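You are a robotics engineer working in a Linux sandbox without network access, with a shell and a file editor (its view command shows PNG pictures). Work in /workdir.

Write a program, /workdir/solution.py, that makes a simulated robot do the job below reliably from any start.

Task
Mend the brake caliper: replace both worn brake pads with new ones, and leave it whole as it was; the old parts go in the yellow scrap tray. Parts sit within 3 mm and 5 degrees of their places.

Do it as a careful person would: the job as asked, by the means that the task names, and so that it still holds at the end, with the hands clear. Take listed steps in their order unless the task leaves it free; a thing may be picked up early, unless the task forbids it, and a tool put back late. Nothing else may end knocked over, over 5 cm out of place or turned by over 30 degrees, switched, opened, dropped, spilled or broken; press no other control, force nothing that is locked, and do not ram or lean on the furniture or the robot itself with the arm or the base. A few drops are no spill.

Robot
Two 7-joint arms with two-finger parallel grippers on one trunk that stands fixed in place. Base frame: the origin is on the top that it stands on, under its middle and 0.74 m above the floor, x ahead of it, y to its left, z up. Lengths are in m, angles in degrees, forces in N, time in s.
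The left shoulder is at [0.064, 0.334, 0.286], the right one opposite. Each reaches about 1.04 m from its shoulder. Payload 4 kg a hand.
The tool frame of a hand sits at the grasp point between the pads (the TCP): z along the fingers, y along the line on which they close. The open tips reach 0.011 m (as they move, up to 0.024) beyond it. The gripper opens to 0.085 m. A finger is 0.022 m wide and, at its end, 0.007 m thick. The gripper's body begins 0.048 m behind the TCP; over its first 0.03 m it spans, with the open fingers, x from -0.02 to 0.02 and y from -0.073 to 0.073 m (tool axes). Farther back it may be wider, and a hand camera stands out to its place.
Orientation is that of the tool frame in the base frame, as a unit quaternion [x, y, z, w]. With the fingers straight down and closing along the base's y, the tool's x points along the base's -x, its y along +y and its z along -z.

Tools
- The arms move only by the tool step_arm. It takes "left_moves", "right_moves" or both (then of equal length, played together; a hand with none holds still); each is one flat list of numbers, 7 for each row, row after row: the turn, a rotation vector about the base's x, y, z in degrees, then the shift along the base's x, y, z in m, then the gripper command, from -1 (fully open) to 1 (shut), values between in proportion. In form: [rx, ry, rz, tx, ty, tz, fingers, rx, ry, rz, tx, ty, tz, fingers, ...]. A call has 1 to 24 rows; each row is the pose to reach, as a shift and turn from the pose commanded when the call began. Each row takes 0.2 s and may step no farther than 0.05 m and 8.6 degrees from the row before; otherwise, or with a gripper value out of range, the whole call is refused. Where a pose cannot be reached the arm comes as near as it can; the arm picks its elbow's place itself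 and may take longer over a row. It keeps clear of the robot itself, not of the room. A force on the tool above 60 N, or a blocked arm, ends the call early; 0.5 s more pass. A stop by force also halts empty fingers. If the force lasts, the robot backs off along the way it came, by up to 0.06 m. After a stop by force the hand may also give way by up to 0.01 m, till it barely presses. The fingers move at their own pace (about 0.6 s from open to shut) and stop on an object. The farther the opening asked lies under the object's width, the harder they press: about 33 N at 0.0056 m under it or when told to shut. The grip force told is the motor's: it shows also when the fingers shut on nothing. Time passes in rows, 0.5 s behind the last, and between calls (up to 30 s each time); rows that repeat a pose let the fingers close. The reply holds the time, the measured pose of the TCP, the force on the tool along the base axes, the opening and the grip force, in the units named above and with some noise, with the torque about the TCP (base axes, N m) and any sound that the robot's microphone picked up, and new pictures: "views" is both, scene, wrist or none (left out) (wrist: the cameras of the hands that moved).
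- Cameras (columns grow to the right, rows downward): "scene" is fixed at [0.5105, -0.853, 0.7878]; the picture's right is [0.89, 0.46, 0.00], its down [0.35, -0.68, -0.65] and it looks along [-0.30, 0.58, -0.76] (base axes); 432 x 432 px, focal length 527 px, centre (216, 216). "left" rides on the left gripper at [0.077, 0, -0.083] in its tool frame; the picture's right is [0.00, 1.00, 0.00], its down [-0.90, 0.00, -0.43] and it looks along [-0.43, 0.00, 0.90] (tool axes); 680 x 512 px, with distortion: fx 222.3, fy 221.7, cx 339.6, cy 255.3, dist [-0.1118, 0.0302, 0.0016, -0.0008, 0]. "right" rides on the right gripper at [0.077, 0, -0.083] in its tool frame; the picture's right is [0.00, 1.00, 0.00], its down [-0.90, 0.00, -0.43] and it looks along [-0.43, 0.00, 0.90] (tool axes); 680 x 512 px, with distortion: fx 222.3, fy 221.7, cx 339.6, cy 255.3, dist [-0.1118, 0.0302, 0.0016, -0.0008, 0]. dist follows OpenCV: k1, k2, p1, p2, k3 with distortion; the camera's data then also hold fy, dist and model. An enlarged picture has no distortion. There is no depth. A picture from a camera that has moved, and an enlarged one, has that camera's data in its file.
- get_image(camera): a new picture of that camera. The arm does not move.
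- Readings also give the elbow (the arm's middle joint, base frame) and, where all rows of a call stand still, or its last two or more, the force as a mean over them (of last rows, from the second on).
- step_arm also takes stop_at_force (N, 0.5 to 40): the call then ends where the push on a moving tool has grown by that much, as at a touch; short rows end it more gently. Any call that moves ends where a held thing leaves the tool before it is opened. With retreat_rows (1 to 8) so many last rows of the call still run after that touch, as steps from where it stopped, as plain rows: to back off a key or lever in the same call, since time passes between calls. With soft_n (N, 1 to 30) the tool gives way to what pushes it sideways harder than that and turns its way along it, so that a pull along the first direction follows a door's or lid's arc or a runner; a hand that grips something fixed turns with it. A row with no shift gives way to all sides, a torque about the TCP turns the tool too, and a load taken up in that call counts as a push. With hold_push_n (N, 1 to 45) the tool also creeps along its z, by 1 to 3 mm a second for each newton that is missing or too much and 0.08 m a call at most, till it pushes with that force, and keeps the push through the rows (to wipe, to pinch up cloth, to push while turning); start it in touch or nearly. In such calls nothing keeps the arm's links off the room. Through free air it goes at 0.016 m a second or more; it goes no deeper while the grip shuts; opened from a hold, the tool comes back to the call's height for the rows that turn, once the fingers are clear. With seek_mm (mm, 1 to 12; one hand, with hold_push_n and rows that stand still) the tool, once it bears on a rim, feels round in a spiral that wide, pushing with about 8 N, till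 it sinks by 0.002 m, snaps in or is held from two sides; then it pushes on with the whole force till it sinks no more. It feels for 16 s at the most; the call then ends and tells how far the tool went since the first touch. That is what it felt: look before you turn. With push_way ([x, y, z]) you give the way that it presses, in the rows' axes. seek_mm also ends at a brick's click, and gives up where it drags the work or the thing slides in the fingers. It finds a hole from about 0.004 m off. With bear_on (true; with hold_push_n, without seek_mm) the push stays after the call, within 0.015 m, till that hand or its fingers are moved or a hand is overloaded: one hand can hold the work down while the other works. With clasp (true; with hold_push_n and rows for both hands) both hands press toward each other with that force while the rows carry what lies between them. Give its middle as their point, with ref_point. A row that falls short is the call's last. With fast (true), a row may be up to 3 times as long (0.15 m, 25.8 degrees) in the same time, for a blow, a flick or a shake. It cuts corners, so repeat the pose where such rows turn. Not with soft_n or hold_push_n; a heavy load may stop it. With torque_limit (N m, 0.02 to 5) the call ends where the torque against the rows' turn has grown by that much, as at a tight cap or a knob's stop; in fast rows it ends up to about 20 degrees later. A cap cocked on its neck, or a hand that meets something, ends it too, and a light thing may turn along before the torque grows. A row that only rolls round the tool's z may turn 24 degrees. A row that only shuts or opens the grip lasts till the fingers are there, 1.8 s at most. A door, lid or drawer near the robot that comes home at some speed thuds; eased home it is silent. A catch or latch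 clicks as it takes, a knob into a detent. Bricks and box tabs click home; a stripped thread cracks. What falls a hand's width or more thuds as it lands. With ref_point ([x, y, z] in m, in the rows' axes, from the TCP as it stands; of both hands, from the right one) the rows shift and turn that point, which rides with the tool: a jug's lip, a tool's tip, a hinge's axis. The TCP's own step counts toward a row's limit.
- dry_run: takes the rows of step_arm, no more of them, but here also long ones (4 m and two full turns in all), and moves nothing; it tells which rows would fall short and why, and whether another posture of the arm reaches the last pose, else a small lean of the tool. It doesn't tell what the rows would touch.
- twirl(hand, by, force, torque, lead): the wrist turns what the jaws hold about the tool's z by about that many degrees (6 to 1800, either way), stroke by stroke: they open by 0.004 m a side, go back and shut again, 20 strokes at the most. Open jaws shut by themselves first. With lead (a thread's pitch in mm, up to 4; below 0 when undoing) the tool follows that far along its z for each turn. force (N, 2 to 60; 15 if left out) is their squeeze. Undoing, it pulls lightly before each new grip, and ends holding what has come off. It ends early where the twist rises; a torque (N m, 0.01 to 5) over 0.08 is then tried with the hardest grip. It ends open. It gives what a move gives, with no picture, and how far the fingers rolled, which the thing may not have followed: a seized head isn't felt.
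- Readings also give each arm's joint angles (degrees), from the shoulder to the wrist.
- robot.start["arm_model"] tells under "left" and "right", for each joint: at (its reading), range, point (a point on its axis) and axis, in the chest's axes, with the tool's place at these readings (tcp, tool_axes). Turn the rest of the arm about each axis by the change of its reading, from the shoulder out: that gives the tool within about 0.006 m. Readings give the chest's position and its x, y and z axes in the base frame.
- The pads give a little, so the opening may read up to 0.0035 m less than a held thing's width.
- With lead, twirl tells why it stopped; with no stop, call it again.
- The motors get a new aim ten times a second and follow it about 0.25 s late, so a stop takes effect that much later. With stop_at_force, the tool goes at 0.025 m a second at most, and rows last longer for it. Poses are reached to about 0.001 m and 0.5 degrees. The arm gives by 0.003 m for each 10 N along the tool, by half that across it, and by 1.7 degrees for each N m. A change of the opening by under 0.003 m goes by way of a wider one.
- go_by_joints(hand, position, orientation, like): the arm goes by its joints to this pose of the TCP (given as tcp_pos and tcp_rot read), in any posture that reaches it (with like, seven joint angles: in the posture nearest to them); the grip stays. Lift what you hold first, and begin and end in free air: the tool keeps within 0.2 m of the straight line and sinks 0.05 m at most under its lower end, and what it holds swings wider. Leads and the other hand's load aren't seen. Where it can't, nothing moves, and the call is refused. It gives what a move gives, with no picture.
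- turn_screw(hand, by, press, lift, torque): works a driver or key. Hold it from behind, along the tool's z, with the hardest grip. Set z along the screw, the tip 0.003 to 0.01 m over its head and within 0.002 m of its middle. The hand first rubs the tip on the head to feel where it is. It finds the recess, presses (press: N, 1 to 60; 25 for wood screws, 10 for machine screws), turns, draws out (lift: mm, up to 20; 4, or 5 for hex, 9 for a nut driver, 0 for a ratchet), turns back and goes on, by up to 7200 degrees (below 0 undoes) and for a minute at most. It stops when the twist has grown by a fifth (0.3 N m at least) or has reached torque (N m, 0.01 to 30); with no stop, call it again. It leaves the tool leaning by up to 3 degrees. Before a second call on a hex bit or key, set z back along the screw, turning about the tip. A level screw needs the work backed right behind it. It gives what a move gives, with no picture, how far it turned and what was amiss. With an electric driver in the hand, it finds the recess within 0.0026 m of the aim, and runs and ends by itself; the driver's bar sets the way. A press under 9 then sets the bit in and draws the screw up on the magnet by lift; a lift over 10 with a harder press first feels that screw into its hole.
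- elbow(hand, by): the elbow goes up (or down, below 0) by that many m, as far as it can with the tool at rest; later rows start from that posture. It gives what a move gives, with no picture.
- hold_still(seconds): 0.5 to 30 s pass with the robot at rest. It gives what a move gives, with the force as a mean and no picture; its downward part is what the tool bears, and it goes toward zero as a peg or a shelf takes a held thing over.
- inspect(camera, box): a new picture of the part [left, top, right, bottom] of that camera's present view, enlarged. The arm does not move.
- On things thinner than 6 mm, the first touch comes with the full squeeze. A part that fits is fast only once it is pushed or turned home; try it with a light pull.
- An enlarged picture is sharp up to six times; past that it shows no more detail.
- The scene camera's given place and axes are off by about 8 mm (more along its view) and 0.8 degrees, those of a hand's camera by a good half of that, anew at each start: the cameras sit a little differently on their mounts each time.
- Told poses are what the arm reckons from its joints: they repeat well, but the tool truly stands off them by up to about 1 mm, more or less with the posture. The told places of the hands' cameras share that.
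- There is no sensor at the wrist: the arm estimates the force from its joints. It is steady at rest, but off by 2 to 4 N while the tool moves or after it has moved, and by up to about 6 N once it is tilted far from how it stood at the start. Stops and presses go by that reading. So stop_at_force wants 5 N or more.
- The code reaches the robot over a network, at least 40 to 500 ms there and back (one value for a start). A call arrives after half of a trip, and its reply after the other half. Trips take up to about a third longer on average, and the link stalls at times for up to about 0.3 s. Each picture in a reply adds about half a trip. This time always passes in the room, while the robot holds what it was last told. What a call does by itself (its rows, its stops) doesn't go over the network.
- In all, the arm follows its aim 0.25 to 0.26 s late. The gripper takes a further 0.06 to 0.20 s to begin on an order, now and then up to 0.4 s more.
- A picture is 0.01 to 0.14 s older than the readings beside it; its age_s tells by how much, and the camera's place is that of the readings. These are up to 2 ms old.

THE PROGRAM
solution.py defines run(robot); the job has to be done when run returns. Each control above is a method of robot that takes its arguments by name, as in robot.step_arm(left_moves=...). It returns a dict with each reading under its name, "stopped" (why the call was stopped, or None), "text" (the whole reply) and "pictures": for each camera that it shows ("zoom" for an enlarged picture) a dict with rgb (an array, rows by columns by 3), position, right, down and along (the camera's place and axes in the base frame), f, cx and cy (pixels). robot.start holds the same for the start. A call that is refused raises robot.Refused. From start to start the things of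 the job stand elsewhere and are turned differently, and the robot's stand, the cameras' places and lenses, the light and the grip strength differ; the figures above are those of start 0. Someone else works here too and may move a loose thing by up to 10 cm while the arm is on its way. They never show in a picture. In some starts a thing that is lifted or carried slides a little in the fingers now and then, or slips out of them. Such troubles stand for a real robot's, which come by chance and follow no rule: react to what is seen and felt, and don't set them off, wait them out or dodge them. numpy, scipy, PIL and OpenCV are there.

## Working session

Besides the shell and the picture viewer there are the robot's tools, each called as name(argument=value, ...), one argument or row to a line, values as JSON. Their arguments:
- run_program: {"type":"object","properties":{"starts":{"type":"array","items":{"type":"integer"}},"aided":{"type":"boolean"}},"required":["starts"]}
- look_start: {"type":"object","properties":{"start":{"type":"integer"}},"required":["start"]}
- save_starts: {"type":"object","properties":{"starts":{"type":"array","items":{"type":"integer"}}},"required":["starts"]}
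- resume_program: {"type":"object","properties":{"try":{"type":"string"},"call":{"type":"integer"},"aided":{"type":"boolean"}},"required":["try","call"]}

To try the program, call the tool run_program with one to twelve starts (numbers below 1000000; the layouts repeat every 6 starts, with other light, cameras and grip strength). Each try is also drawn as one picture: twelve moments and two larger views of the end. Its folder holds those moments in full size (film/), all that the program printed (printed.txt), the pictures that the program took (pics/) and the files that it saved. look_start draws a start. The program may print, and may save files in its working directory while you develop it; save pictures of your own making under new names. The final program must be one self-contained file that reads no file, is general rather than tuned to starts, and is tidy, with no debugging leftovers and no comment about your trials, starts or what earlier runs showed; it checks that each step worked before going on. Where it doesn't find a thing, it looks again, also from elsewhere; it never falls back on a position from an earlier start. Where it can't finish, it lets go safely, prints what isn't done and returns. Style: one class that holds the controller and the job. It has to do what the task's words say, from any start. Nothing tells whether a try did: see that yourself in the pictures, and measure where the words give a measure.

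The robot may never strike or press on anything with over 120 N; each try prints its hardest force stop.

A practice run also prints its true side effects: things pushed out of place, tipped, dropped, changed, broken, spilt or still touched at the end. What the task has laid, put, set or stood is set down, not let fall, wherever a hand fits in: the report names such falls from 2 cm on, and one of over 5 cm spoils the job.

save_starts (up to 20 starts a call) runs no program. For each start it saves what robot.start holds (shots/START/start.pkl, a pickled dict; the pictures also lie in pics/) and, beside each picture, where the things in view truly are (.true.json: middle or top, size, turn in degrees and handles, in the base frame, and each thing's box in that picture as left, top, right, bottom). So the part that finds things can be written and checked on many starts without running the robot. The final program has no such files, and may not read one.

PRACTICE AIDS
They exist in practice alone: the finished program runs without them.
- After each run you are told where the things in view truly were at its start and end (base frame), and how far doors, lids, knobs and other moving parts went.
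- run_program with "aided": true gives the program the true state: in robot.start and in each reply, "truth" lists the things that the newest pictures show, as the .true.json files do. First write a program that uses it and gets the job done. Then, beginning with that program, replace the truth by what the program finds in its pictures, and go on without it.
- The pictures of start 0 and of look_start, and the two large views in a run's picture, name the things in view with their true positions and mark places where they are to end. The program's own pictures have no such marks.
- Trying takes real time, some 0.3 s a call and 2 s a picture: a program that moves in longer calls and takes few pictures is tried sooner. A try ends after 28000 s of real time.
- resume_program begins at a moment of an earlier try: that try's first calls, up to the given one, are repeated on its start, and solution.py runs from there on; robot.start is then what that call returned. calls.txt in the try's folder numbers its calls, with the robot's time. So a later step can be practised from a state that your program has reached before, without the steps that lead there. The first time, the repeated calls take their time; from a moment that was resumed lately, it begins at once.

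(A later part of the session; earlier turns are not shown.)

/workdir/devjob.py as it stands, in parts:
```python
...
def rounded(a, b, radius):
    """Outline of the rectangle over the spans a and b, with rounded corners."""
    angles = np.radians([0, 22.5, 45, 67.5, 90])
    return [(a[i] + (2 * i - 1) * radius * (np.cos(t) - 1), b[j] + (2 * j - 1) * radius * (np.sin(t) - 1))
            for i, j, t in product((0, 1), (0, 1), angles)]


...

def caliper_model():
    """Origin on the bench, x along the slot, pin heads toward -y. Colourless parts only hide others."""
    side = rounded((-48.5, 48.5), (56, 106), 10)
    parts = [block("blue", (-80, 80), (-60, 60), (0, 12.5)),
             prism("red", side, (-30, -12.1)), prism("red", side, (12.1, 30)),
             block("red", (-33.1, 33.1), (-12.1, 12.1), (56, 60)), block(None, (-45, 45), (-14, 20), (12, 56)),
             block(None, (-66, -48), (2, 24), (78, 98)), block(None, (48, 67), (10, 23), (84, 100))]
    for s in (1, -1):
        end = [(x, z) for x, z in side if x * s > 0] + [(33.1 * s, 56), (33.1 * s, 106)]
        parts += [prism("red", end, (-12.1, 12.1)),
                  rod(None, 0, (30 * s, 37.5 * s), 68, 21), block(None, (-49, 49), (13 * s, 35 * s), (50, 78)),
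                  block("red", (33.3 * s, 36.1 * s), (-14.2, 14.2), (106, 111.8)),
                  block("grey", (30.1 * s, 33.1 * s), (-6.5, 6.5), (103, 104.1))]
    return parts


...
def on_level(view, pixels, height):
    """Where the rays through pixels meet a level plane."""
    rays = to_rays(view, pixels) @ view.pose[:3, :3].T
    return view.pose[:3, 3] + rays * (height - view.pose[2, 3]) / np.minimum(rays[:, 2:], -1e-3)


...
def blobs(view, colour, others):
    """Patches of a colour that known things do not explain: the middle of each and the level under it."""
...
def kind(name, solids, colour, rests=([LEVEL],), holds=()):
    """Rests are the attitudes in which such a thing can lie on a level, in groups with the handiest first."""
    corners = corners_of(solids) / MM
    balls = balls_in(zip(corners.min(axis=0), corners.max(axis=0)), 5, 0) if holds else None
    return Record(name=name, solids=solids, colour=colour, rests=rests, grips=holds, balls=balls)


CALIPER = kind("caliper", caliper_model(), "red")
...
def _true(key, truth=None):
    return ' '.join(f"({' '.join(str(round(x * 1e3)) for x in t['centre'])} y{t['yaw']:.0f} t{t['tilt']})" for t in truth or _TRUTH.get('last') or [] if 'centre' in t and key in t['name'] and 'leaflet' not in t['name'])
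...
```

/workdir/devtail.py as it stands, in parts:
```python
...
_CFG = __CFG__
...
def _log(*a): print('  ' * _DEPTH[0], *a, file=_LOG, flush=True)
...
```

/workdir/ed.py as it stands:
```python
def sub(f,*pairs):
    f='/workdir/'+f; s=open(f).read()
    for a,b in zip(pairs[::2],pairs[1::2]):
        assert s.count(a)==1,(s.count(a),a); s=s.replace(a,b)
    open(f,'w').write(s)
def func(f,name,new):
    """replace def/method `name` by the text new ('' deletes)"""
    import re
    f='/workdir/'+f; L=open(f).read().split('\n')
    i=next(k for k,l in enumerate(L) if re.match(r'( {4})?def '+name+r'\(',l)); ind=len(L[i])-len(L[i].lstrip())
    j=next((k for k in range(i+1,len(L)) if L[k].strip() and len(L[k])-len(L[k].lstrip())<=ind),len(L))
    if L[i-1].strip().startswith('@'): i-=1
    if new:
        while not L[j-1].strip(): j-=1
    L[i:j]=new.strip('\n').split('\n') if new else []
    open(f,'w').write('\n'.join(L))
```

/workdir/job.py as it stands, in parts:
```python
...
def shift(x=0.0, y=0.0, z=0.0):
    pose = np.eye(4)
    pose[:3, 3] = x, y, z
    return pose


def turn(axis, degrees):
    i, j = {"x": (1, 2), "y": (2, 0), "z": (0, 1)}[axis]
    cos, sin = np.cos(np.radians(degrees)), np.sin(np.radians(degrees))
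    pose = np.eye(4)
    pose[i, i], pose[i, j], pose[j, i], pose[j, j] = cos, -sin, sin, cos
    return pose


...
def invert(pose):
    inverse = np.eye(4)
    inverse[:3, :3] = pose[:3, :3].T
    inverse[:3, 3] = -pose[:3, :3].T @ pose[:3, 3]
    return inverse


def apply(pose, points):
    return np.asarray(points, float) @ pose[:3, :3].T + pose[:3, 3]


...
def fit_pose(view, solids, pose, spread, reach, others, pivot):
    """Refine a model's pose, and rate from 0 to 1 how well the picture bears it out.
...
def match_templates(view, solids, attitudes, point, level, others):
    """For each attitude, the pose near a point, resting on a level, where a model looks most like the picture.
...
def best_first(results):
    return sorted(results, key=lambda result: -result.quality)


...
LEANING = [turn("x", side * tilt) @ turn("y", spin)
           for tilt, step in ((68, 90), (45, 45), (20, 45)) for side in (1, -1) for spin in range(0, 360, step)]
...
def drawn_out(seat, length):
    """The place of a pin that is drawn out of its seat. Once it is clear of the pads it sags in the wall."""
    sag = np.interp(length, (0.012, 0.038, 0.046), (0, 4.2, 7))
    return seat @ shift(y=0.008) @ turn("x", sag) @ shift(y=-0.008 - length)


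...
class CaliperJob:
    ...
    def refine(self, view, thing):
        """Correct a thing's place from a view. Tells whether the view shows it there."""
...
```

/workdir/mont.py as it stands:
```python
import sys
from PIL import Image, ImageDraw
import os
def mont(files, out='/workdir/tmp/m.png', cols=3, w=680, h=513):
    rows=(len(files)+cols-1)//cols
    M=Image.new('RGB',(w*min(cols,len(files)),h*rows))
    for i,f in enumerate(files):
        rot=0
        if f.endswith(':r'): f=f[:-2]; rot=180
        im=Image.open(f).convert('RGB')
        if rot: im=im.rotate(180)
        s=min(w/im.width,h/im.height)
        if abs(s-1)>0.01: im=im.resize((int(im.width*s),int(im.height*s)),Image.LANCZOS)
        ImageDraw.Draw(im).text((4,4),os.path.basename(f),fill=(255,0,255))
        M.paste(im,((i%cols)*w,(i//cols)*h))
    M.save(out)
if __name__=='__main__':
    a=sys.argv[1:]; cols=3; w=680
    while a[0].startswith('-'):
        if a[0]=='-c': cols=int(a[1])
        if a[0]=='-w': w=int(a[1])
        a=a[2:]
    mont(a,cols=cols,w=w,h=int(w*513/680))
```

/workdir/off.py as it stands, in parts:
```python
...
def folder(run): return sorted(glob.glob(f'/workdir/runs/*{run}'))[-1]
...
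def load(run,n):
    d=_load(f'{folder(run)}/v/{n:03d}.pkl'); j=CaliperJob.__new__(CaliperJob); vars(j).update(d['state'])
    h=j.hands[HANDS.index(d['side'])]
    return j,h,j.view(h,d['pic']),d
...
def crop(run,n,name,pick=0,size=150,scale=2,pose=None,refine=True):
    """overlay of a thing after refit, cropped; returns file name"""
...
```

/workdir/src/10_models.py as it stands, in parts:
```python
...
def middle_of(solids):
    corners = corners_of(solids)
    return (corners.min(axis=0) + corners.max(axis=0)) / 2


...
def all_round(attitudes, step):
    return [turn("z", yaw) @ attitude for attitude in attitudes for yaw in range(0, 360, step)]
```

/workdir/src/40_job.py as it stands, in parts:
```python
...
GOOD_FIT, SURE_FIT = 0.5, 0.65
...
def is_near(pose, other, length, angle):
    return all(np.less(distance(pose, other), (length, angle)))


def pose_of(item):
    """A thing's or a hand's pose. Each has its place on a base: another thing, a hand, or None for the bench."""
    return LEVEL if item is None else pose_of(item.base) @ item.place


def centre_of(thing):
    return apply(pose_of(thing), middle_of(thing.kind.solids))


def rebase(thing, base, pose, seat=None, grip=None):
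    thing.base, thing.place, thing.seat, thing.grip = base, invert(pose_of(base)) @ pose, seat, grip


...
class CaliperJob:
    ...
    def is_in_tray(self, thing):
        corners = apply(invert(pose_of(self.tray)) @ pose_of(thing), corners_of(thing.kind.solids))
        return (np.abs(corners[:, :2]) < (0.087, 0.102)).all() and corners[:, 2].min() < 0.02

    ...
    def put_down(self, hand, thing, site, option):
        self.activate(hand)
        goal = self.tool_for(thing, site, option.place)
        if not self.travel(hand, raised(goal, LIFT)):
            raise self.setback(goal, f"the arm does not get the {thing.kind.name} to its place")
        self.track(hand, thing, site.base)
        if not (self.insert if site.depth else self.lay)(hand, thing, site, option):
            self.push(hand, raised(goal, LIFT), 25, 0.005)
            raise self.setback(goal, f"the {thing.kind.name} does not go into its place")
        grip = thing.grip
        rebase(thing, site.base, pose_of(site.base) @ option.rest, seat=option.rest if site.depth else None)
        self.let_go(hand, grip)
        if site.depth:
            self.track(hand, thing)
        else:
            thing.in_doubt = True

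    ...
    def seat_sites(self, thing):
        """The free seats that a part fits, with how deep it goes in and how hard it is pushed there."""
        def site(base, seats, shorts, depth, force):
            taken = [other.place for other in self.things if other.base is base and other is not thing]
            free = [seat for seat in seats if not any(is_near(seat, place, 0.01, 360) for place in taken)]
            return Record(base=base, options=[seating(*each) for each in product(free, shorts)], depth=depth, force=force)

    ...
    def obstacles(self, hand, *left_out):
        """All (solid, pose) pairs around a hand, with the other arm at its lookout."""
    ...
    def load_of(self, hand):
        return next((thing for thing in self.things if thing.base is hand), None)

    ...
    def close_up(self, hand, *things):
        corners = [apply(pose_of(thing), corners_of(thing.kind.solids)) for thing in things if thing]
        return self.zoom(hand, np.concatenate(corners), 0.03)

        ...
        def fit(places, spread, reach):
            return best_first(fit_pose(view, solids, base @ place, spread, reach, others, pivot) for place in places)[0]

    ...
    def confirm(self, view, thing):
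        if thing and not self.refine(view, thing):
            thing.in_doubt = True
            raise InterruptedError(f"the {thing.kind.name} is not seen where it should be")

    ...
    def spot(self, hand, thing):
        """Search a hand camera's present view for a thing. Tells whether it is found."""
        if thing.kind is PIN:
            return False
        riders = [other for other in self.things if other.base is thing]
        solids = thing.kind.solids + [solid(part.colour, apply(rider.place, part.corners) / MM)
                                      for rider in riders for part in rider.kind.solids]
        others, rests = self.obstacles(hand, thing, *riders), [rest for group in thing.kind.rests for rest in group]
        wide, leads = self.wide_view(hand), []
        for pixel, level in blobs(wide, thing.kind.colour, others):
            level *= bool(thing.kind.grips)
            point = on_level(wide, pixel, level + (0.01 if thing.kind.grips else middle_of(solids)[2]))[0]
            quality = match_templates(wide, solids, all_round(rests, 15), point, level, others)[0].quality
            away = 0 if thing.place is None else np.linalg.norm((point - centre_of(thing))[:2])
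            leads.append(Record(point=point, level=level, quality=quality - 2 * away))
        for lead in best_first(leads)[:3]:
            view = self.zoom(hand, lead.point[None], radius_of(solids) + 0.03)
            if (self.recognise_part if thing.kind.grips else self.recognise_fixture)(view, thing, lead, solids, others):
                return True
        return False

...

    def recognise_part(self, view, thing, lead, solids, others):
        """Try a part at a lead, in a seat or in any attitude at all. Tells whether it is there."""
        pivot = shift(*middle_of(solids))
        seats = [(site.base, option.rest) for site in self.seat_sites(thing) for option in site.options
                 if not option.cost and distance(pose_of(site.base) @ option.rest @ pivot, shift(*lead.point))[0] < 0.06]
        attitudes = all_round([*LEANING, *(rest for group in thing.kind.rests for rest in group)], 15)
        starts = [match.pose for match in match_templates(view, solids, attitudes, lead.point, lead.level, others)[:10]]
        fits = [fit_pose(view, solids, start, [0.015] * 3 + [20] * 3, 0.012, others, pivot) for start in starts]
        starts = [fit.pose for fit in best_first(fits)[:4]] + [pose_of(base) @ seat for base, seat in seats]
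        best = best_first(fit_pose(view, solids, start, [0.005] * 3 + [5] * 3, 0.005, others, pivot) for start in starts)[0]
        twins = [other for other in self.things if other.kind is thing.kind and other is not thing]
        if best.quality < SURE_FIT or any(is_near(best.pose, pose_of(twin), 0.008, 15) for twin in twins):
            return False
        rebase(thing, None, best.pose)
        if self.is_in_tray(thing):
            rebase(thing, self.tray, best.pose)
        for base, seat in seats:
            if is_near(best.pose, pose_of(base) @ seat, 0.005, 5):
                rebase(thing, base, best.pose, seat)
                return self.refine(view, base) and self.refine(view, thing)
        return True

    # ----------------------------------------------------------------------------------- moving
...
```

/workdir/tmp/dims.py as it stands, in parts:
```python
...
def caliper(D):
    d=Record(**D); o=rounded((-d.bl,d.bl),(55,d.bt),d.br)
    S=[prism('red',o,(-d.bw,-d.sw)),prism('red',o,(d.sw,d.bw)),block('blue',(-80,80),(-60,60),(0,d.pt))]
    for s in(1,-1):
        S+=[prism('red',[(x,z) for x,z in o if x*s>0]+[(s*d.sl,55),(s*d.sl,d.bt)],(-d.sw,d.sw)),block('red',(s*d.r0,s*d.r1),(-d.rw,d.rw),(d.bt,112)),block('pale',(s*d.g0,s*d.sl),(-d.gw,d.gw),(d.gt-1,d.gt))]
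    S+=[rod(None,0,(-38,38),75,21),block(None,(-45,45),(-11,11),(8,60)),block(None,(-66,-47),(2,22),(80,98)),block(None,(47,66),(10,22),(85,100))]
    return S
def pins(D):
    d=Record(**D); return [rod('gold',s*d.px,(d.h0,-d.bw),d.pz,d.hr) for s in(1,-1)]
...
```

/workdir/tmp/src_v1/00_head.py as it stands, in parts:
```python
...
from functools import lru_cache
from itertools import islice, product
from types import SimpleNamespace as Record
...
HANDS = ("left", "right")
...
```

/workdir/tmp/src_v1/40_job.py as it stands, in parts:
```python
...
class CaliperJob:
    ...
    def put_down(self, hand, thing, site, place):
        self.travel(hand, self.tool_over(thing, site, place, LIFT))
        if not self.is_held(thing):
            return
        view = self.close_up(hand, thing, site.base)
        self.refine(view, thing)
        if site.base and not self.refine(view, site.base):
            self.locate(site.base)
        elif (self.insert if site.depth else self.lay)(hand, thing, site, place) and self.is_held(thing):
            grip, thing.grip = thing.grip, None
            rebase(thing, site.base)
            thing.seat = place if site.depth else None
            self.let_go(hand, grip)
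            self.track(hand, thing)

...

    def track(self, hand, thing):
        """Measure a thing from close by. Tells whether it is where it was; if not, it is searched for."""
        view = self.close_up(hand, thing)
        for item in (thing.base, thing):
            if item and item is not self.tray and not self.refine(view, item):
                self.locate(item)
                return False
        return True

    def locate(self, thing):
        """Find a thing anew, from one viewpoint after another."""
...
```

```bash
cd /workdir
cat > tmp/t1.py <<'E'
from off import *
import re,collections,devjob
fp=devjob.fit_pose; fits=[]
def f(*a): fits.append(fp(*a)); fits[-1].raw=fits[-1].pose; return fits[-1]
devjob.fit_pose=f
for run in ('014_start6','014_start8','014_start10'):
    for l in open(folder(run)+'/log.txt'):
        m=re.search(r'#(\d+) refine pin .*place=\[ *(-?\d+)',l)
        if not m or abs(int(m[2]))>30: continue
        j,h,v,d=load(run,int(m[1])); pin=j.pins[int(m[2])>0]
        j.refine(v,j.caliper); qc=fits[-1].quality; fits.clear(); t=time.time()
        tr=[x for x in d['truth'] if 'pin' in x['name']]; tc=[x for x in d['truth'] if x['name']=='brake caliper'][0]
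        C=shift(*tc['centre'][:2])@turn('z',tc['yaw']); L=[apply(invert(C),x['centre']) for x in tr]; L=[-(p[1]+0.011) for p in L if p[0]*pin.seat[0,3]>0]
        if L: pin.place=drawn_out(pin.seat,max(L[0],0) if L[0]>0.002 else 0)
        j.refine(v,pin); ln=lambda x:-(invert(j.caliper.place)@x.raw)[1,3]*1e3-30
        far=[x for x in fits[1:] if abs(ln(x)-ln(fits[0]))>5]; b=best_first(far)[0]
        print(run[-2:],m[1],f'cal {qc:.2f} true {L[0]*1e3 if L else -9:.0f} fit {ln(fits[0]):.1f} q {fits[0].quality:.2f} | far {ln(b):.0f} q {b.quality:.2f}  t {time.time()-t:.1f}')
E
python3 - < tmp/t1.py
```

```text
t6 43 cal 0.80 true 0 fit 0.3 q 0.71 | far 6 q 0.35  t 1.6
t6 45 cal 0.80 true 0 fit 0.2 q 0.62 | far 6 q 0.32  t 1.6
t6 52 cal 0.75 true 39 fit 38.8 q 0.73 | far 31 q 0.39  t 1.6
t6 56 cal 0.74 true -0 fit 0.3 q 0.68 | far 7 q 0.34  t 1.6
t6 58 cal 0.84 true -0 fit 0.1 q 0.69 | far 10 q 0.33  t 1.6
t6 65 cal 0.79 true 39 fit 41.2 q 0.71 | far 46 q 0.43  t 1.6
t6 68 cal 0.72 true 39 fit 39.5 q 0.74 | far 47 q 0.44  t 1.5
t6 70 cal 0.68 true 39 fit 39.4 q 0.75 | far 49 q 0.45  t 1.5
t6 77 cal 0.69 true 39 fit 39.6 q 0.74 | far 46 q 0.49  t 1.5
t6 161 cal 0.66 true 39 fit 38.8 q 0.75 | far 45 q 0.41  t 1.5
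t6 163 cal 0.84 true 39 fit 38.2 q 0.71 | far 30 q 0.40  t 1.6
t6 171 cal 0.77 true 0 fit -0.0 q 0.68 | far 8 q 0.35  t 1.6
t6 175 cal 0.69 true 39 fit 39.7 q 0.82 | far 46 q 0.42  t 1.5
t6 177 cal 0.68 true 39 fit 39.6 q 0.82 | far 30 q 0.45  t 1.5
t6 185 cal 0.76 true -0 fit 0.1 q 0.66 | far 7 q 0.36  t 1.6
t8 43 cal 0.64 true 0 fit 1.9 q 0.87 | far 17 q 0.27  t 1.7
t8 45 cal 0.55 true 0 fit 1.1 q 0.79 | far 18 q 0.30  t 1.8
t8 52 cal 0.88 true 38 fit 38.0 q 0.81 | far 30 q 0.37  t 1.7
t8 56 cal 0.84 true 0 fit 0.9 q 0.64 | far 11 q 0.40  t 1.4
t8 58 cal 0.90 true 0 fit 1.0 q 0.63 | far 24 q 0.33  t 1.4
t8 65 cal 0.93 true 43 fit 42.8 q 0.78 | far 36 q 0.59  t 1.5
t8 70 cal 0.84 true 43 fit 43.2 q 0.88 | far 30 q 0.41  t 1.5
t8 72 cal 0.86 true 43 fit 43.2 q 0.81 | far 38 q 0.74  t 1.5
t8 79 cal 0.89 true 42 fit 42.7 q 0.85 | far 48 q 0.86  t 1.5
10 43 cal 0.89 true -0 fit 0.3 q 0.75 | far 6 q 0.36  t 1.5
10 45 cal 0.79 true -0 fit 0.3 q 0.73 | far 6 q 0.29  t 1.5
10 52 cal 0.72 true 39 fit 38.5 q 0.81 | far 31 q 0.46  t 1.5
10 56 cal 0.87 true -0 fit 0.4 q 0.72 | far 7 q 0.32  t 1.5
10 58 cal 0.90 true -0 fit 1.6 q 0.54 | far 12 q 0.22  t 1.5
```

```bash
cd /workdir && python3 - <<'E'
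from off import *
F=[crop('014_start8',45,'caliper'),crop('014_start6',161,'caliper'),crop('014_start6',70,'caliper')]
mont(F,cols=3,w=620,h=620)
E
```

```text
014_start8 45 [208.7 282.3  -0.3  -0.    0.  -65.6]
014_start6 161 [ 227.  -301.8    0.7   -0.1    0.1   95.3]
014_start6 70 [ 226.8 -302.1    1.1    0.2    0.2   95. ]
```

View /workdir/tmp/m.png

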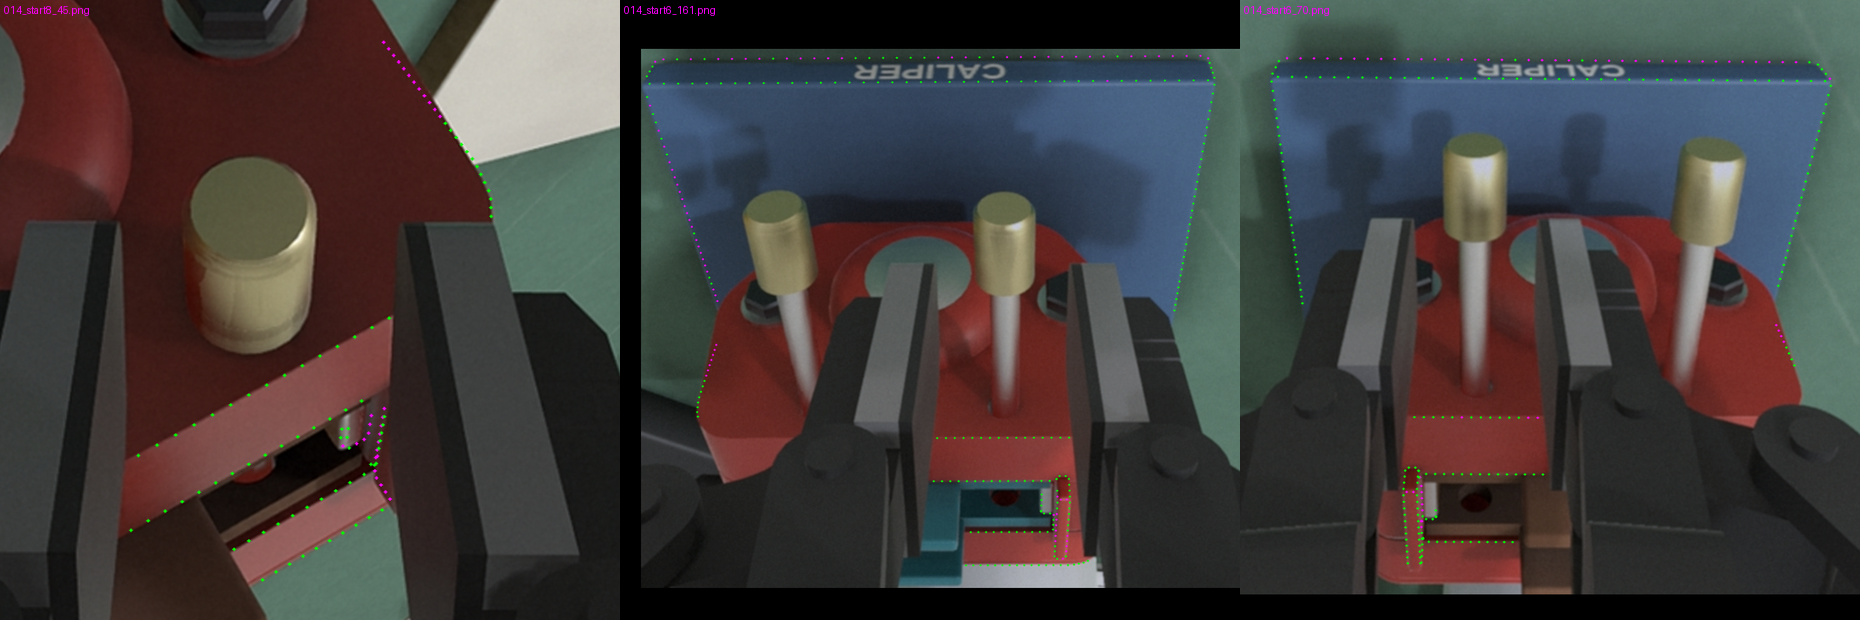

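```bash
cd /workdir && python3 - <<'E'
from ed import *
sub('src/10_models.py','side = rounded((-48.5, 48.5), (56, 106), 10)','side = [(x * (1 + FLARE * (z < 80)), z) for x, z in rounded((-48.5, 48.5), (56, 106), 10)]','def caliper_model():','def caliper_model(FLARE=0):')
func('src/40_job.py','track','''
    def track(self, hand, thing):
        """Measure a part from close by, and with it what it is seated in."""
        if thing.seat is None:
            self.confirm(self.close_up(hand, thing), thing)
        else:
            view = self.close_up(hand, *(other for other in self.things if other.base is thing.base))
            self.confirm(view, thing.base)
            self.confirm(view, thing)
''')
sub('src/40_job.py','''        self.track(hand, thing, site.base)
''','''        view = self.close_up(hand, thing, site.base)
        self.refine(view, thing)
        self.confirm(view, site.base)
''')
E
python3 build.py; cat > tmp/t2.py <<'E'
from off import *
import re,devjob
fp=devjob.fit_pose; fits=[]
def f(*a): fits.append(fp(*a)); return fits[-1]
devjob.fit_pose=f
V=[]
for run in ('014_start6','014_start8','014_start10'):
    V+=[(run,int(m[1])) for l in open(folder(run)+'/log.txt') if (m:=re.search(r'#(\d+) refine caliper',l)) and int(m[1])<140][::2]
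for fl in (0,0.02,0.04,0.06,0.08):
    CALIPER.solids=caliper_model(fl); Q=[]
    for run,n in V:
        j,h,v,d=load(run,n); j.refine(v,j.caliper); Q.append(fits[-1].quality)
    print(fl,len(Q),round(np.mean(Q),3),round(min(Q),2))
E
python3 - < tmp/t2.py
cat > tmp/t3.py <<'E'
from off import *
import devjob
fp=devjob.fit_pose; fits=[]
def f(*a): fits.append(fp(*a)); return fits[-1]
devjob.fit_pose=f
def tryit(run,n,name,pick):
    j,h,v,d=load(run,n); t=[t for t in j.things if t.kind.name==name][pick]; j.setbacks=[]
    others=j.obstacles(h,t); B=blobs(v,t.kind.colour,others)
    print(run,n,'blobs',[(on_level(v,p,l+.01)[0]*1e3).round() for p,l in B],devjob._true(name.split()[0],d['truth']))
    p,l=B[0]; t0=time.time(); fits.clear()
    ok=j.recognise_part(v,t,Record(point=on_level(v,p,l+.01)[0],level=l),t.kind.solids,others)
    print('  ',ok,centre_of(t)*1e3,pose_of(t)[2,:3]*100,[round(float(x.quality),2) for x in fits],f'{time.time()-t0:.1f}s')
tryit('014_start8',100,'worn pad',0); tryit('014_start6',113,'worn pad',1); tryit('014_start8',105,'worn pad',1); tryit('014_start8',39,'cover',0); tryit('014_start8',121,'new pad',0)
E
python3 - < tmp/t3.py
```

```text
0 22 0.823 0.64
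0.02 22 0.837 0.68
0.04 22 0.843 0.72
0.06 22 0.84 0.71
0.08 22 0.803 0.66
014_start8 100 blobs [array([147.,  25.,  14.])] (149 24 7 y100 t90)
   True [148.4  24.9   5.9] [ -1.  100.    0.1] [0.95, 0.95, 0.95, 0.95, 0.95, 0.95, 0.95, 0.93, 0.66, 0.95, 0.93, 0.93, 0.93, 0.93] 5.7s
014_start6 113 blobs [array([201.,  -1.,  14.])] (266 -43 7 y57 t90) (202 -2 7 y56 t90)
   True [202.6  -2.6   5.9] [  0.7 100.    2.4] [0.96, 0.95, 0.96, 0.96, 0.96, 0.96, 0.96, 0.96, 0.96, 0.96, 0.96, 0.96, 0.96, 0.96] 5.8s
014_start8 105 blobs [array([208., 280., 116.])] (199 277 90 y114 t0)
   False [198.  276.9  90.2] [  0.3  -0.4 100. ] [0.26, 0.22, 0.24, 0.14, 0.51, 0.15, 0.21, 0.14, 0.25, 0.4, 0.51, 0.47, 0.39, 0.26, 0.08, 0.58] 6.2s
014_start8 39 blobs [array([ 80., 188.,  10.])] (80 198 10 y-90 t0)
   True [ 79.5 199.8   8.1] [  -0.7    0.  -100. ] [0.9, 0.9, 0.91, 0.91, 0.91, 0.91, 0.9, 0.9, 0.88, 0.88, 0.91, 0.91, 0.91, 0.91] 4.8s
014_start8 121 blobs [array([107., 555.,  32.])] (120 556 39 y-90 t1) (210 555 39 y-90 t1)
   True [119.5 555.5  38.5] [  0.2   1.8 100. ] [0.87, 0.14, 0.17, 0.2, 0.23, 0.87, 0.13, 0.87, 0.19, 0.25, 0.87, 0.87, 0.87, 0.26, 0.87, 0.37, 0.96, 0.91] 6.6s
```

```bash
cd /workdir && python3 - <<'E'
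from ed import *
sub('src/10_models.py','(1 + FLARE * (z < 80))','(1.04 if z < 80 else 1)','def caliper_model(FLARE=0):','def caliper_model():')
func('src/40_job.py','recognise_part','''
    def recognise_part(self, view, thing, lead, solids, others):
        """Try a part at a lead, in a seat or in any attitude at all. Tells whether it is there."""
        pivot = shift(*middle_of(solids))
        seats = [(site.base, option.rest) for site in self.seat_sites(thing) for option in site.options
                 if not option.cost and is_near(pose_of(site.base) @ option.rest @ pivot, shift(*lead.point), 0.06, 360)]
        attitudes = all_round([*LEANING, *chain(*thing.kind.rests)], 15)
        starts = [match.pose for match in match_templates(view, solids, attitudes, lead.point, lead.level, others)[:12]]
        fits = [fit_pose(view, solids, start, [0.015] * 3 + [20] * 3, 0.012, others, pivot) for start in starts]
        starts = [fit.pose for fit in best_first(fits)[:4]] + [pose_of(base) @ seat for base, seat in seats]
        best = best_first(fit_pose(view, solids, start, [0.005] * 3 + [5] * 3, 0.005, others, pivot) for start in starts)[0]
        for base, seat in seats:
            if best.quality > GOOD_FIT and is_near(best.pose, pose_of(base) @ seat, 0.005, 5):
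                rebase(thing, base, best.pose, seat)
                return self.refine(view, base) and self.refine(view, thing)
        twins = [other for other in self.things if other.kind is thing.kind and other is not thing]
        if best.quality < SURE_FIT or any(is_near(best.pose, pose_of(twin), 0.008, 15) for twin in twins):
            return False
        rebase(thing, None, best.pose)
        rebase(thing, self.tray if self.is_in_tray(thing) else None, best.pose)
        return True
''')
sub('src/40_job.py','[rest for group in thing.kind.rests for rest in group]','list(chain(*thing.kind.rests))')
sub('src/00_head.py','import islice','import chain, islice')
E
cat > hook_drop.py <<'E'
def hook(job):
    """starts 100..999: every carried part is let fall once per step, at a random row of its carry"""
    import re
    m = re.search(r'start(\d+)', _os.getcwd()); _log('cwd', _os.getcwd())
    if not m or not 100 <= int(m[1]) < 1000: return
    _CFG['limit'] = 1500
    rng = np.random.default_rng(int(m[1])); plan = {}; proxy = job.robot; real = proxy.step_arm
    def step_arm(**kw):
        side = 'left' if 'left_moves' in kw else 'right'; hand = job.hands[HANDS.index(side)]; load = job.load_of(hand)
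        rows = np.reshape(kw[side + '_moves'], (-1, 7))
        if load and _CFG['step'] in _CFG.get('dropsteps', (1, 3, 4, 6)):
            key = id(load), _CFG['step']
            n = plan.setdefault(key, int(rng.integers(10, 30)))
            if 0 <= n < len(rows):
                plan[key] = -1
                rows = np.concatenate([rows, rows[-1:], rows[-1:]])[:n + 2]; rows = np.concatenate([rows, rows[-1:], rows[-1:]])
                rows[n:, 6] = 1 - 2 * min(load.grip.width + 0.005, 0.085) / 0.085
                _log('** DROP', load.kind.name, 'from', centre_of(load) * 1e3 + rows[n, 3:6] * 1e3)
                real(**{side + '_moves': rows[:24].ravel().tolist()})
                return real(**{side + '_moves': [0, 0, 0, 0, 0, 0, 1]})
            if n >= 0: plan[key] = n - len(rows)
        return real(**kw)
    proxy.step_arm = step_arm
E
rm -rf runs/014_start8/pics runs/01[0-3]*/pics; python3 build.py hook=/workdir/hook_drop.py
```

```text
(no output)
```

run_program(
  starts=[7,8,10,11,102,103,105],
  aided=true,
)

```text
start 7: the program ran to its end; ended at 533 s after 297 calls; force stops 0; side effects: none; picture: runs/015_start7/film.png
truly, at the start (base frame, m): brake caliper middle [0.201, 0.264, 0.056], turned -98.0 degrees; new brake pad middle [0.114, 0.557, 0.039], turned -103.0 degrees; new brake pad middle [0.201, 0.537, 0.039], turned -103.0 degrees; pad pin middle [0.193, 0.286, 0.098], turned -98.0 degrees; pad pin middle [0.187, 0.245, 0.098], turned -98.0 degrees; dust cover middle [0.201, 0.264, 0.116], turned -98.0 degrees; yellow scrap tray top [0.232, 0.002, 0.004], turned -119.0 degrees; brake caliper leaflet middle [0.483, 0.207, 0.133], turned -89.0 degrees; yellow scrap tray middle [0.232, 0.002, 0.02],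 turned -119.0 degrees; washing basket middle [0.393, 0.884, 0.043], turned -90.0 degrees; teal t-shirt middle [0.515, 0.892, 0.038], its own corners (two of the hem, then the upper outer ends) [[0.387, 0.941, 0.006], [0.457, 0.784, 0.006], [0.534, 0.811, 0.018], [0.478, 0.945, 0.005]], the middle of its top edge [0.558, 0.81, 0.008], 13% lying open; teal t-shirt middle [0.263, 0.882, 0.04], its own corners (two of the hem, then the upper outer ends) [[0.328, 0.902, 0.006], [0.316, 0.912, 0.006], [0.348, 0.877, 0.005], [0.299, 0.997, 0.044]], the middle of its top edge [0.215, 0.914, 0.08], 12% lying open; brake pad board middle [0.165, 0.545, 0.016], turned -103.0 degrees
truly, at the end (base frame, m): brake caliper middle [0.201, 0.264, 0.056], turned -98.0 degrees; new brake pad middle [0.114, 0.557, 0.039], turned -103.0 degrees; new brake pad middle [0.201, 0.537, 0.039], turned -103.0 degrees; pad pin middle [0.193, 0.286, 0.098], turned -98.0 degrees; pad pin middle [0.187, 0.245, 0.098], turned -98.0 degrees; dust cover middle [0.08, 0.138, 0.01], turned -60.0 degrees; worn brake pad middle [0.209, 0.262, 0.09], turned -98.0 degrees; worn brake pad middle [0.192, 0.265, 0.09], turned 82.0 degrees; yellow scrap tray top [0.232, 0.002, 0.004], turned -119.0 degrees; brake caliper leaflet middle [0.483, 0.207, 0.133], turned -89.0 degrees
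Stopped, as the pin is not seen where it should be. Not done: draw the pins; lay the worn pads in the scrap tray; set the new pads in; push the pins home; put the cover back on; check the scrap tray.

start 8: the program ran to its end; ended at 458 s after 233 calls; force stops 0; side effects: none; picture: runs/015_start8/film.png
truly, at the start (base frame, m): brake caliper middle [0.207, 0.28, 0.056], turned -66.0 degrees; new brake pad middle [0.12, 0.556, 0.039], turned -90.0 degrees; new brake pad middle [0.21, 0.555, 0.039], turned -90.0 degrees; pad pin middle [0.188, 0.295, 0.098], turned -66.0 degrees; pad pin middle [0.205, 0.257, 0.098], turned -66.0 degrees; dust cover middle [0.207, 0.28, 0.116], turned -66.0 degrees; yellow scrap tray top [0.185, 0.01, 0.004], turned -110.0 degrees; brake caliper leaflet middle [0.472, 0.195, 0.133], turned -103.0 degrees; yellow scrap tray middle [0.185, 0.01, 0.02], turned -110.0 degrees; brake pad board middle [0.173, 0.556, 0.016], turned -90.0 degrees
truly, at the end (base frame, m): brake caliper middle [0.207, 0.28, 0.056], turned -66.0 degrees; new brake pad middle [0.212, 0.283, 0.09], turned -66.0 degrees; new brake pad middle [0.201, 0.277, 0.09], turned 114.0 degrees; pad pin middle [0.188, 0.295, 0.098], turned -66.0 degrees; pad pin middle [0.205, 0.257, 0.098], turned -66.0 degrees; dust cover middle [0.207, 0.28, 0.116], turned -66.0 degrees; worn brake pad middle [0.15, 0.024, 0.007], turned 100.0 degrees; worn brake pad middle [0.222, -0.004, 0.007], turned 130.0 degrees; yellow scrap tray top [0.185, 0.01, 0.004], turned -110.0 degrees; brake caliper leaflet middle [0.472, 0.195, 0.133], turned -103.0 degrees

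start 10: the program ran to its end; ended at 129 s after 69 calls; force stops 0; side effects: none; picture: runs/015_start10/film.png
truly, at the start (base frame, m): brake caliper middle [0.208, -0.311, 0.056], turned 83.0 degrees; new brake pad middle [0.26, -0.584, 0.039], turned 87.0 degrees; new brake pad middle [0.17, -0.579, 0.039], turned 87.0 degrees; pad pin middle [0.216, -0.333, 0.098], turned 83.0 degrees; pad pin middle [0.221, -0.292, 0.098], turned 83.0 degrees; dust cover middle [0.208, -0.311, 0.116], turned 83.0 degrees; yellow scrap tray top [0.206, -0.013, 0.004], turned 84.0 degrees; brake pad board middle [0.207, -0.581, 0.016], turned 87.0 degrees
truly, at the end (base frame, m): brake caliper middle [0.208, -0.311, 0.056], turned 83.0 degrees; new brake pad middle [0.26, -0.584, 0.039], turned 87.0 degrees; new brake pad middle [0.17, -0.579, 0.039], turned 87.0 degrees; pad pin middle [0.256, -0.338, 0.096], turned 83.0 degrees; pad pin middle [0.26, -0.296, 0.096], turned 82.0 degrees; dust cover middle [0.08, -0.198, 0.01], turned 90.0 degrees; worn brake pad middle [0.199, -0.31, 0.09], turned 83.0 degrees; worn brake pad middle [0.216, -0.312, 0.09], turned -97.0 degrees; yellow scrap tray top [0.206, -0.013, 0.004], turned 84.0 degrees
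Stopped, as no hand can get at the worn pad. Not done: lay the worn pads in the scrap tray; set the new pads in; push the pins home; put the cover back on; check the scrap tray.

start 11: the program ran to its end; ended at 575 s after 347 calls; force stops 0; side effects: none; picture: runs/015_start11/film.png
truly, at the start (base frame, m): brake caliper middle [0.204, 0.25, 0.056], turned -98.0 degrees; new brake pad middle [0.111, 0.536, 0.039], turned -86.0 degrees; new brake pad middle [0.201, 0.542, 0.039], turned -86.0 degrees; pad pin middle [0.196, 0.273, 0.098], turned -98.0 degrees; pad pin middle [0.19, 0.231, 0.098], turned -98.0 degrees; dust cover middle [0.204, 0.25, 0.116], turned -98.0 degrees; yellow scrap tray top [0.195, -0.015, 0.004], turned -88.0 degrees; brake caliper leaflet middle [0.462, 0.219, 0.133], turned -87.0 degrees; yellow scrap tray middle [0.195, -0.015, 0.02], turned -88.0 degrees; washing basket middle [0.393, 0.884, 0.043], turned -90.0 degrees; teal t-shirt middle [0.515, 0.892, 0.038], its own corners (two of the hem, then the upper outer ends) [[0.387, 0.941, 0.006], [0.457, 0.784, 0.006], [0.534, 0.811, 0.018], [0.478, 0.945, 0.005]], the middle of its top edge [0.558, 0.81, 0.008], 13% lying open; brake pad board middle [0.164, 0.539, 0.016], turned -86.0 degrees; teal t-shirt middle [0.263, 0.882, 0.04], its own corners (two of the hem, then the upper outer ends) [[0.328, 0.902, 0.006], [0.316, 0.912, 0.006], [0.348, 0.877, 0.005], [0.299, 0.997, 0.044]], the middle of its top edge [0.215, 0.914, 0.08], 12% lying open
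truly, at the end (base frame, m): brake caliper middle [0.204, 0.25, 0.056], turned -98.0 degrees; new brake pad middle [0.111, 0.536, 0.039], turned -86.0 degrees; new brake pad middle [0.201, 0.542, 0.039], turned -86.0 degrees; pad pin middle [0.156, 0.278, 0.096], turned -97.0 degrees; pad pin middle [0.19, 0.231, 0.098], turned -98.0 degrees; dust cover middle [0.061, 0.139, 0.01], turned -30.0 degrees; worn brake pad middle [0.212, 0.249, 0.09], turned -98.0 degrees; worn brake pad middle [0.195, 0.251, 0.09], turned 82.0 degrees; yellow scrap tray top [0.195, -0.015, 0.004], turned -88.0 degrees; brake caliper leaflet middle [0.462, 0.219, 0.133], turned -87.0 degrees
Stopped, as the pin is not seen where it should be. Not done: draw the pins; lay the worn pads in the scrap tray; set the new pads in; push the pins home; put the cover back on; check the scrap tray.

start 102: the program ran to its end; ended at 169 s after 77 calls; force stops 0; side effects: none; picture: runs/015_start102/film.png
truly, at the start (base frame, m): brake caliper middle [0.228, -0.302, 0.056], turned 95.0 degrees; new brake pad middle [0.249, -0.607, 0.039], turned 80.0 degrees; new brake pad middle [0.16, -0.592, 0.039], turned 80.0 degrees; pad pin middle [0.241, -0.322, 0.098], turned 95.0 degrees; pad pin middle [0.237, -0.28, 0.098], turned 95.0 degrees; dust cover middle [0.228, -0.302, 0.116], turned 95.0 degrees; yellow scrap tray top [0.233, -0.022, 0.004], turned 57.0 degrees; brake pad board middle [0.197, -0.598, 0.016], turned 80.0 degrees; yellow scrap tray middle [0.233, -0.022, 0.02], turned 57.0 degrees
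truly, at the end (base frame, m): brake caliper middle [0.228, -0.302, 0.056], turned 95.0 degrees; new brake pad middle [0.249, -0.607, 0.039], turned 80.0 degrees; new brake pad middle [0.16, -0.592, 0.039], turned 80.0 degrees; pad pin middle [0.241, -0.322, 0.098], turned 95.0 degrees; pad pin middle [0.237, -0.28, 0.098], turned 95.0 degrees; dust cover middle [0.12, -0.161, 0.04], turned 30.0 degrees; worn brake pad middle [0.219, -0.303, 0.09], turned 95.0 degrees; worn brake pad middle [0.237, -0.301, 0.09], turned -85.0 degrees; yellow scrap tray top [0.233, -0.022, 0.004], turned 57.0 degrees
Stopped, as the arm does not get to the cover. Not done: take the cover off; draw the pins; lay the worn pads in the scrap tray; set the new pads in; push the pins home; put the cover back on; check the scrap tray.

start 103: the program ran to its end; ended at 653 s after 394 calls; force stops 0; side effects: none; picture: runs/015_start103/film.png
truly, at the start (base frame, m): brake caliper middle [0.201, 0.264, 0.056], turned -98.0 degrees; new brake pad middle [0.114, 0.557, 0.039], turned -103.0 degrees; new brake pad middle [0.201, 0.537, 0.039], turned -103.0 degrees; pad pin middle [0.193, 0.286, 0.098], turned -98.0 degrees; pad pin middle [0.187, 0.245, 0.098], turned -98.0 degrees; dust cover middle [0.201, 0.264, 0.116], turned -98.0 degrees; yellow scrap tray top [0.232, 0.002, 0.004], turned -119.0 degrees; brake caliper leaflet middle [0.483, 0.207, 0.133], turned -89.0 degrees; yellow scrap tray middle [0.232, 0.002, 0.02], turned -119.0 degrees; teal t-shirt middle [0.515, 0.892, 0.038], its own corners (two of the hem, then the upper outer ends) [[0.387, 0.941, 0.006], [0.457, 0.784, 0.006], [0.534, 0.811, 0.018], [0.478, 0.945, 0.005]], the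 middle of its top edge [0.558, 0.81, 0.008], 13% lying open; washing basket middle [0.393, 0.884, 0.043], turned -90.0 degrees; brake pad board middle [0.165, 0.545, 0.016], turned -103.0 degrees; teal t-shirt middle [0.263, 0.882, 0.04], its own corners (two of the hem, then the upper outer ends) [[0.328, 0.902, 0.006], [0.316, 0.912, 0.006], [0.348, 0.877, 0.005], [0.299, 0.997, 0.044]], the middle of its top edge [0.215, 0.914, 0.08], 12% lying open
truly, at the end (base frame, m): brake caliper middle [0.201, 0.264, 0.056], turned -98.0 degrees; new brake pad middle [0.114, 0.557, 0.039], turned -103.0 degrees; new brake pad middle [0.201, 0.537, 0.039], turned -103.0 degrees; pad pin middle [0.193, 0.286, 0.098], turned -98.0 degrees; pad pin middle [0.187, 0.245, 0.098], turned -98.0 degrees; dust cover middle [0.039, 0.18, 0.01], turned 58.0 degrees; worn brake pad middle [0.21, 0.262, 0.09], turned -98.0 degrees; worn brake pad middle [0.192, 0.265, 0.09], turned 82.0 degrees; yellow scrap tray top [0.232, 0.002, 0.004], turned -119.0 degrees; brake caliper leaflet middle [0.483, 0.207, 0.133], turned -89.0 degrees
Stopped, as the pin is not seen where it should be. Not done: draw the pins; lay the worn pads in the scrap tray; set the new pads in; push the pins home; put the cover back on; check the scrap tray.

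start 105: the program ran to its end; ended at 224 s after 107 calls; force stops 0; side effects: brk worn was dropped, not set down; picture: runs/015_start105/film.png
truly, at the start (base frame, m): brake caliper middle [0.32, 0.211, 0.056], turned 169.0 degrees; new brake pad middle [0.559, 0.261, 0.039], turned -171.0 degrees; new brake pad middle [0.572, 0.172, 0.039], turned -171.0 degrees; pad pin middle [0.344, 0.218, 0.098], turned 169.0 degrees; pad pin middle [0.302, 0.226, 0.098], turned 169.0 degrees; dust cover middle [0.32, 0.211, 0.116], turned 169.0 degrees; yellow scrap tray top [0.064, 0.166, 0.004], turned 178.0 degrees; brake caliper leaflet middle [0.319, -0.088, 0.133], turned 174.0 degrees; brake pad board middle [0.567, 0.209, 0.016], turned -171.0 degrees
truly, at the end (base frame, m): brake caliper middle [0.32, 0.211, 0.056], turned 169.0 degrees; new brake pad middle [0.559, 0.261, 0.039], turned -171.0 degrees; new brake pad middle [0.572, 0.172, 0.039], turned -171.0 degrees; pad pin middle [0.35, 0.257, 0.096], turned 168.0 degrees; pad pin middle [0.309, 0.265, 0.096], turned 169.0 degrees; dust cover middle [0.233, 0.115, 0.01], turned 154.0 degrees; worn brake pad middle [0.216, 0.059, 0.003], turned 14.0 degrees; worn brake pad middle [0.322, 0.22, 0.09], turned -11.0 degrees; yellow scrap tray top [0.064, 0.166, 0.004], turned 178.0 degrees; brake caliper leaflet middle [0.319, -0.089, 0.133], turned 174.0 degrees
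Stopped, as no hand can get at the worn pad. Not done: lay the worn pads in the scrap tray; set the new pads in; push the pins home; put the cover back on; check the scrap tray.
```

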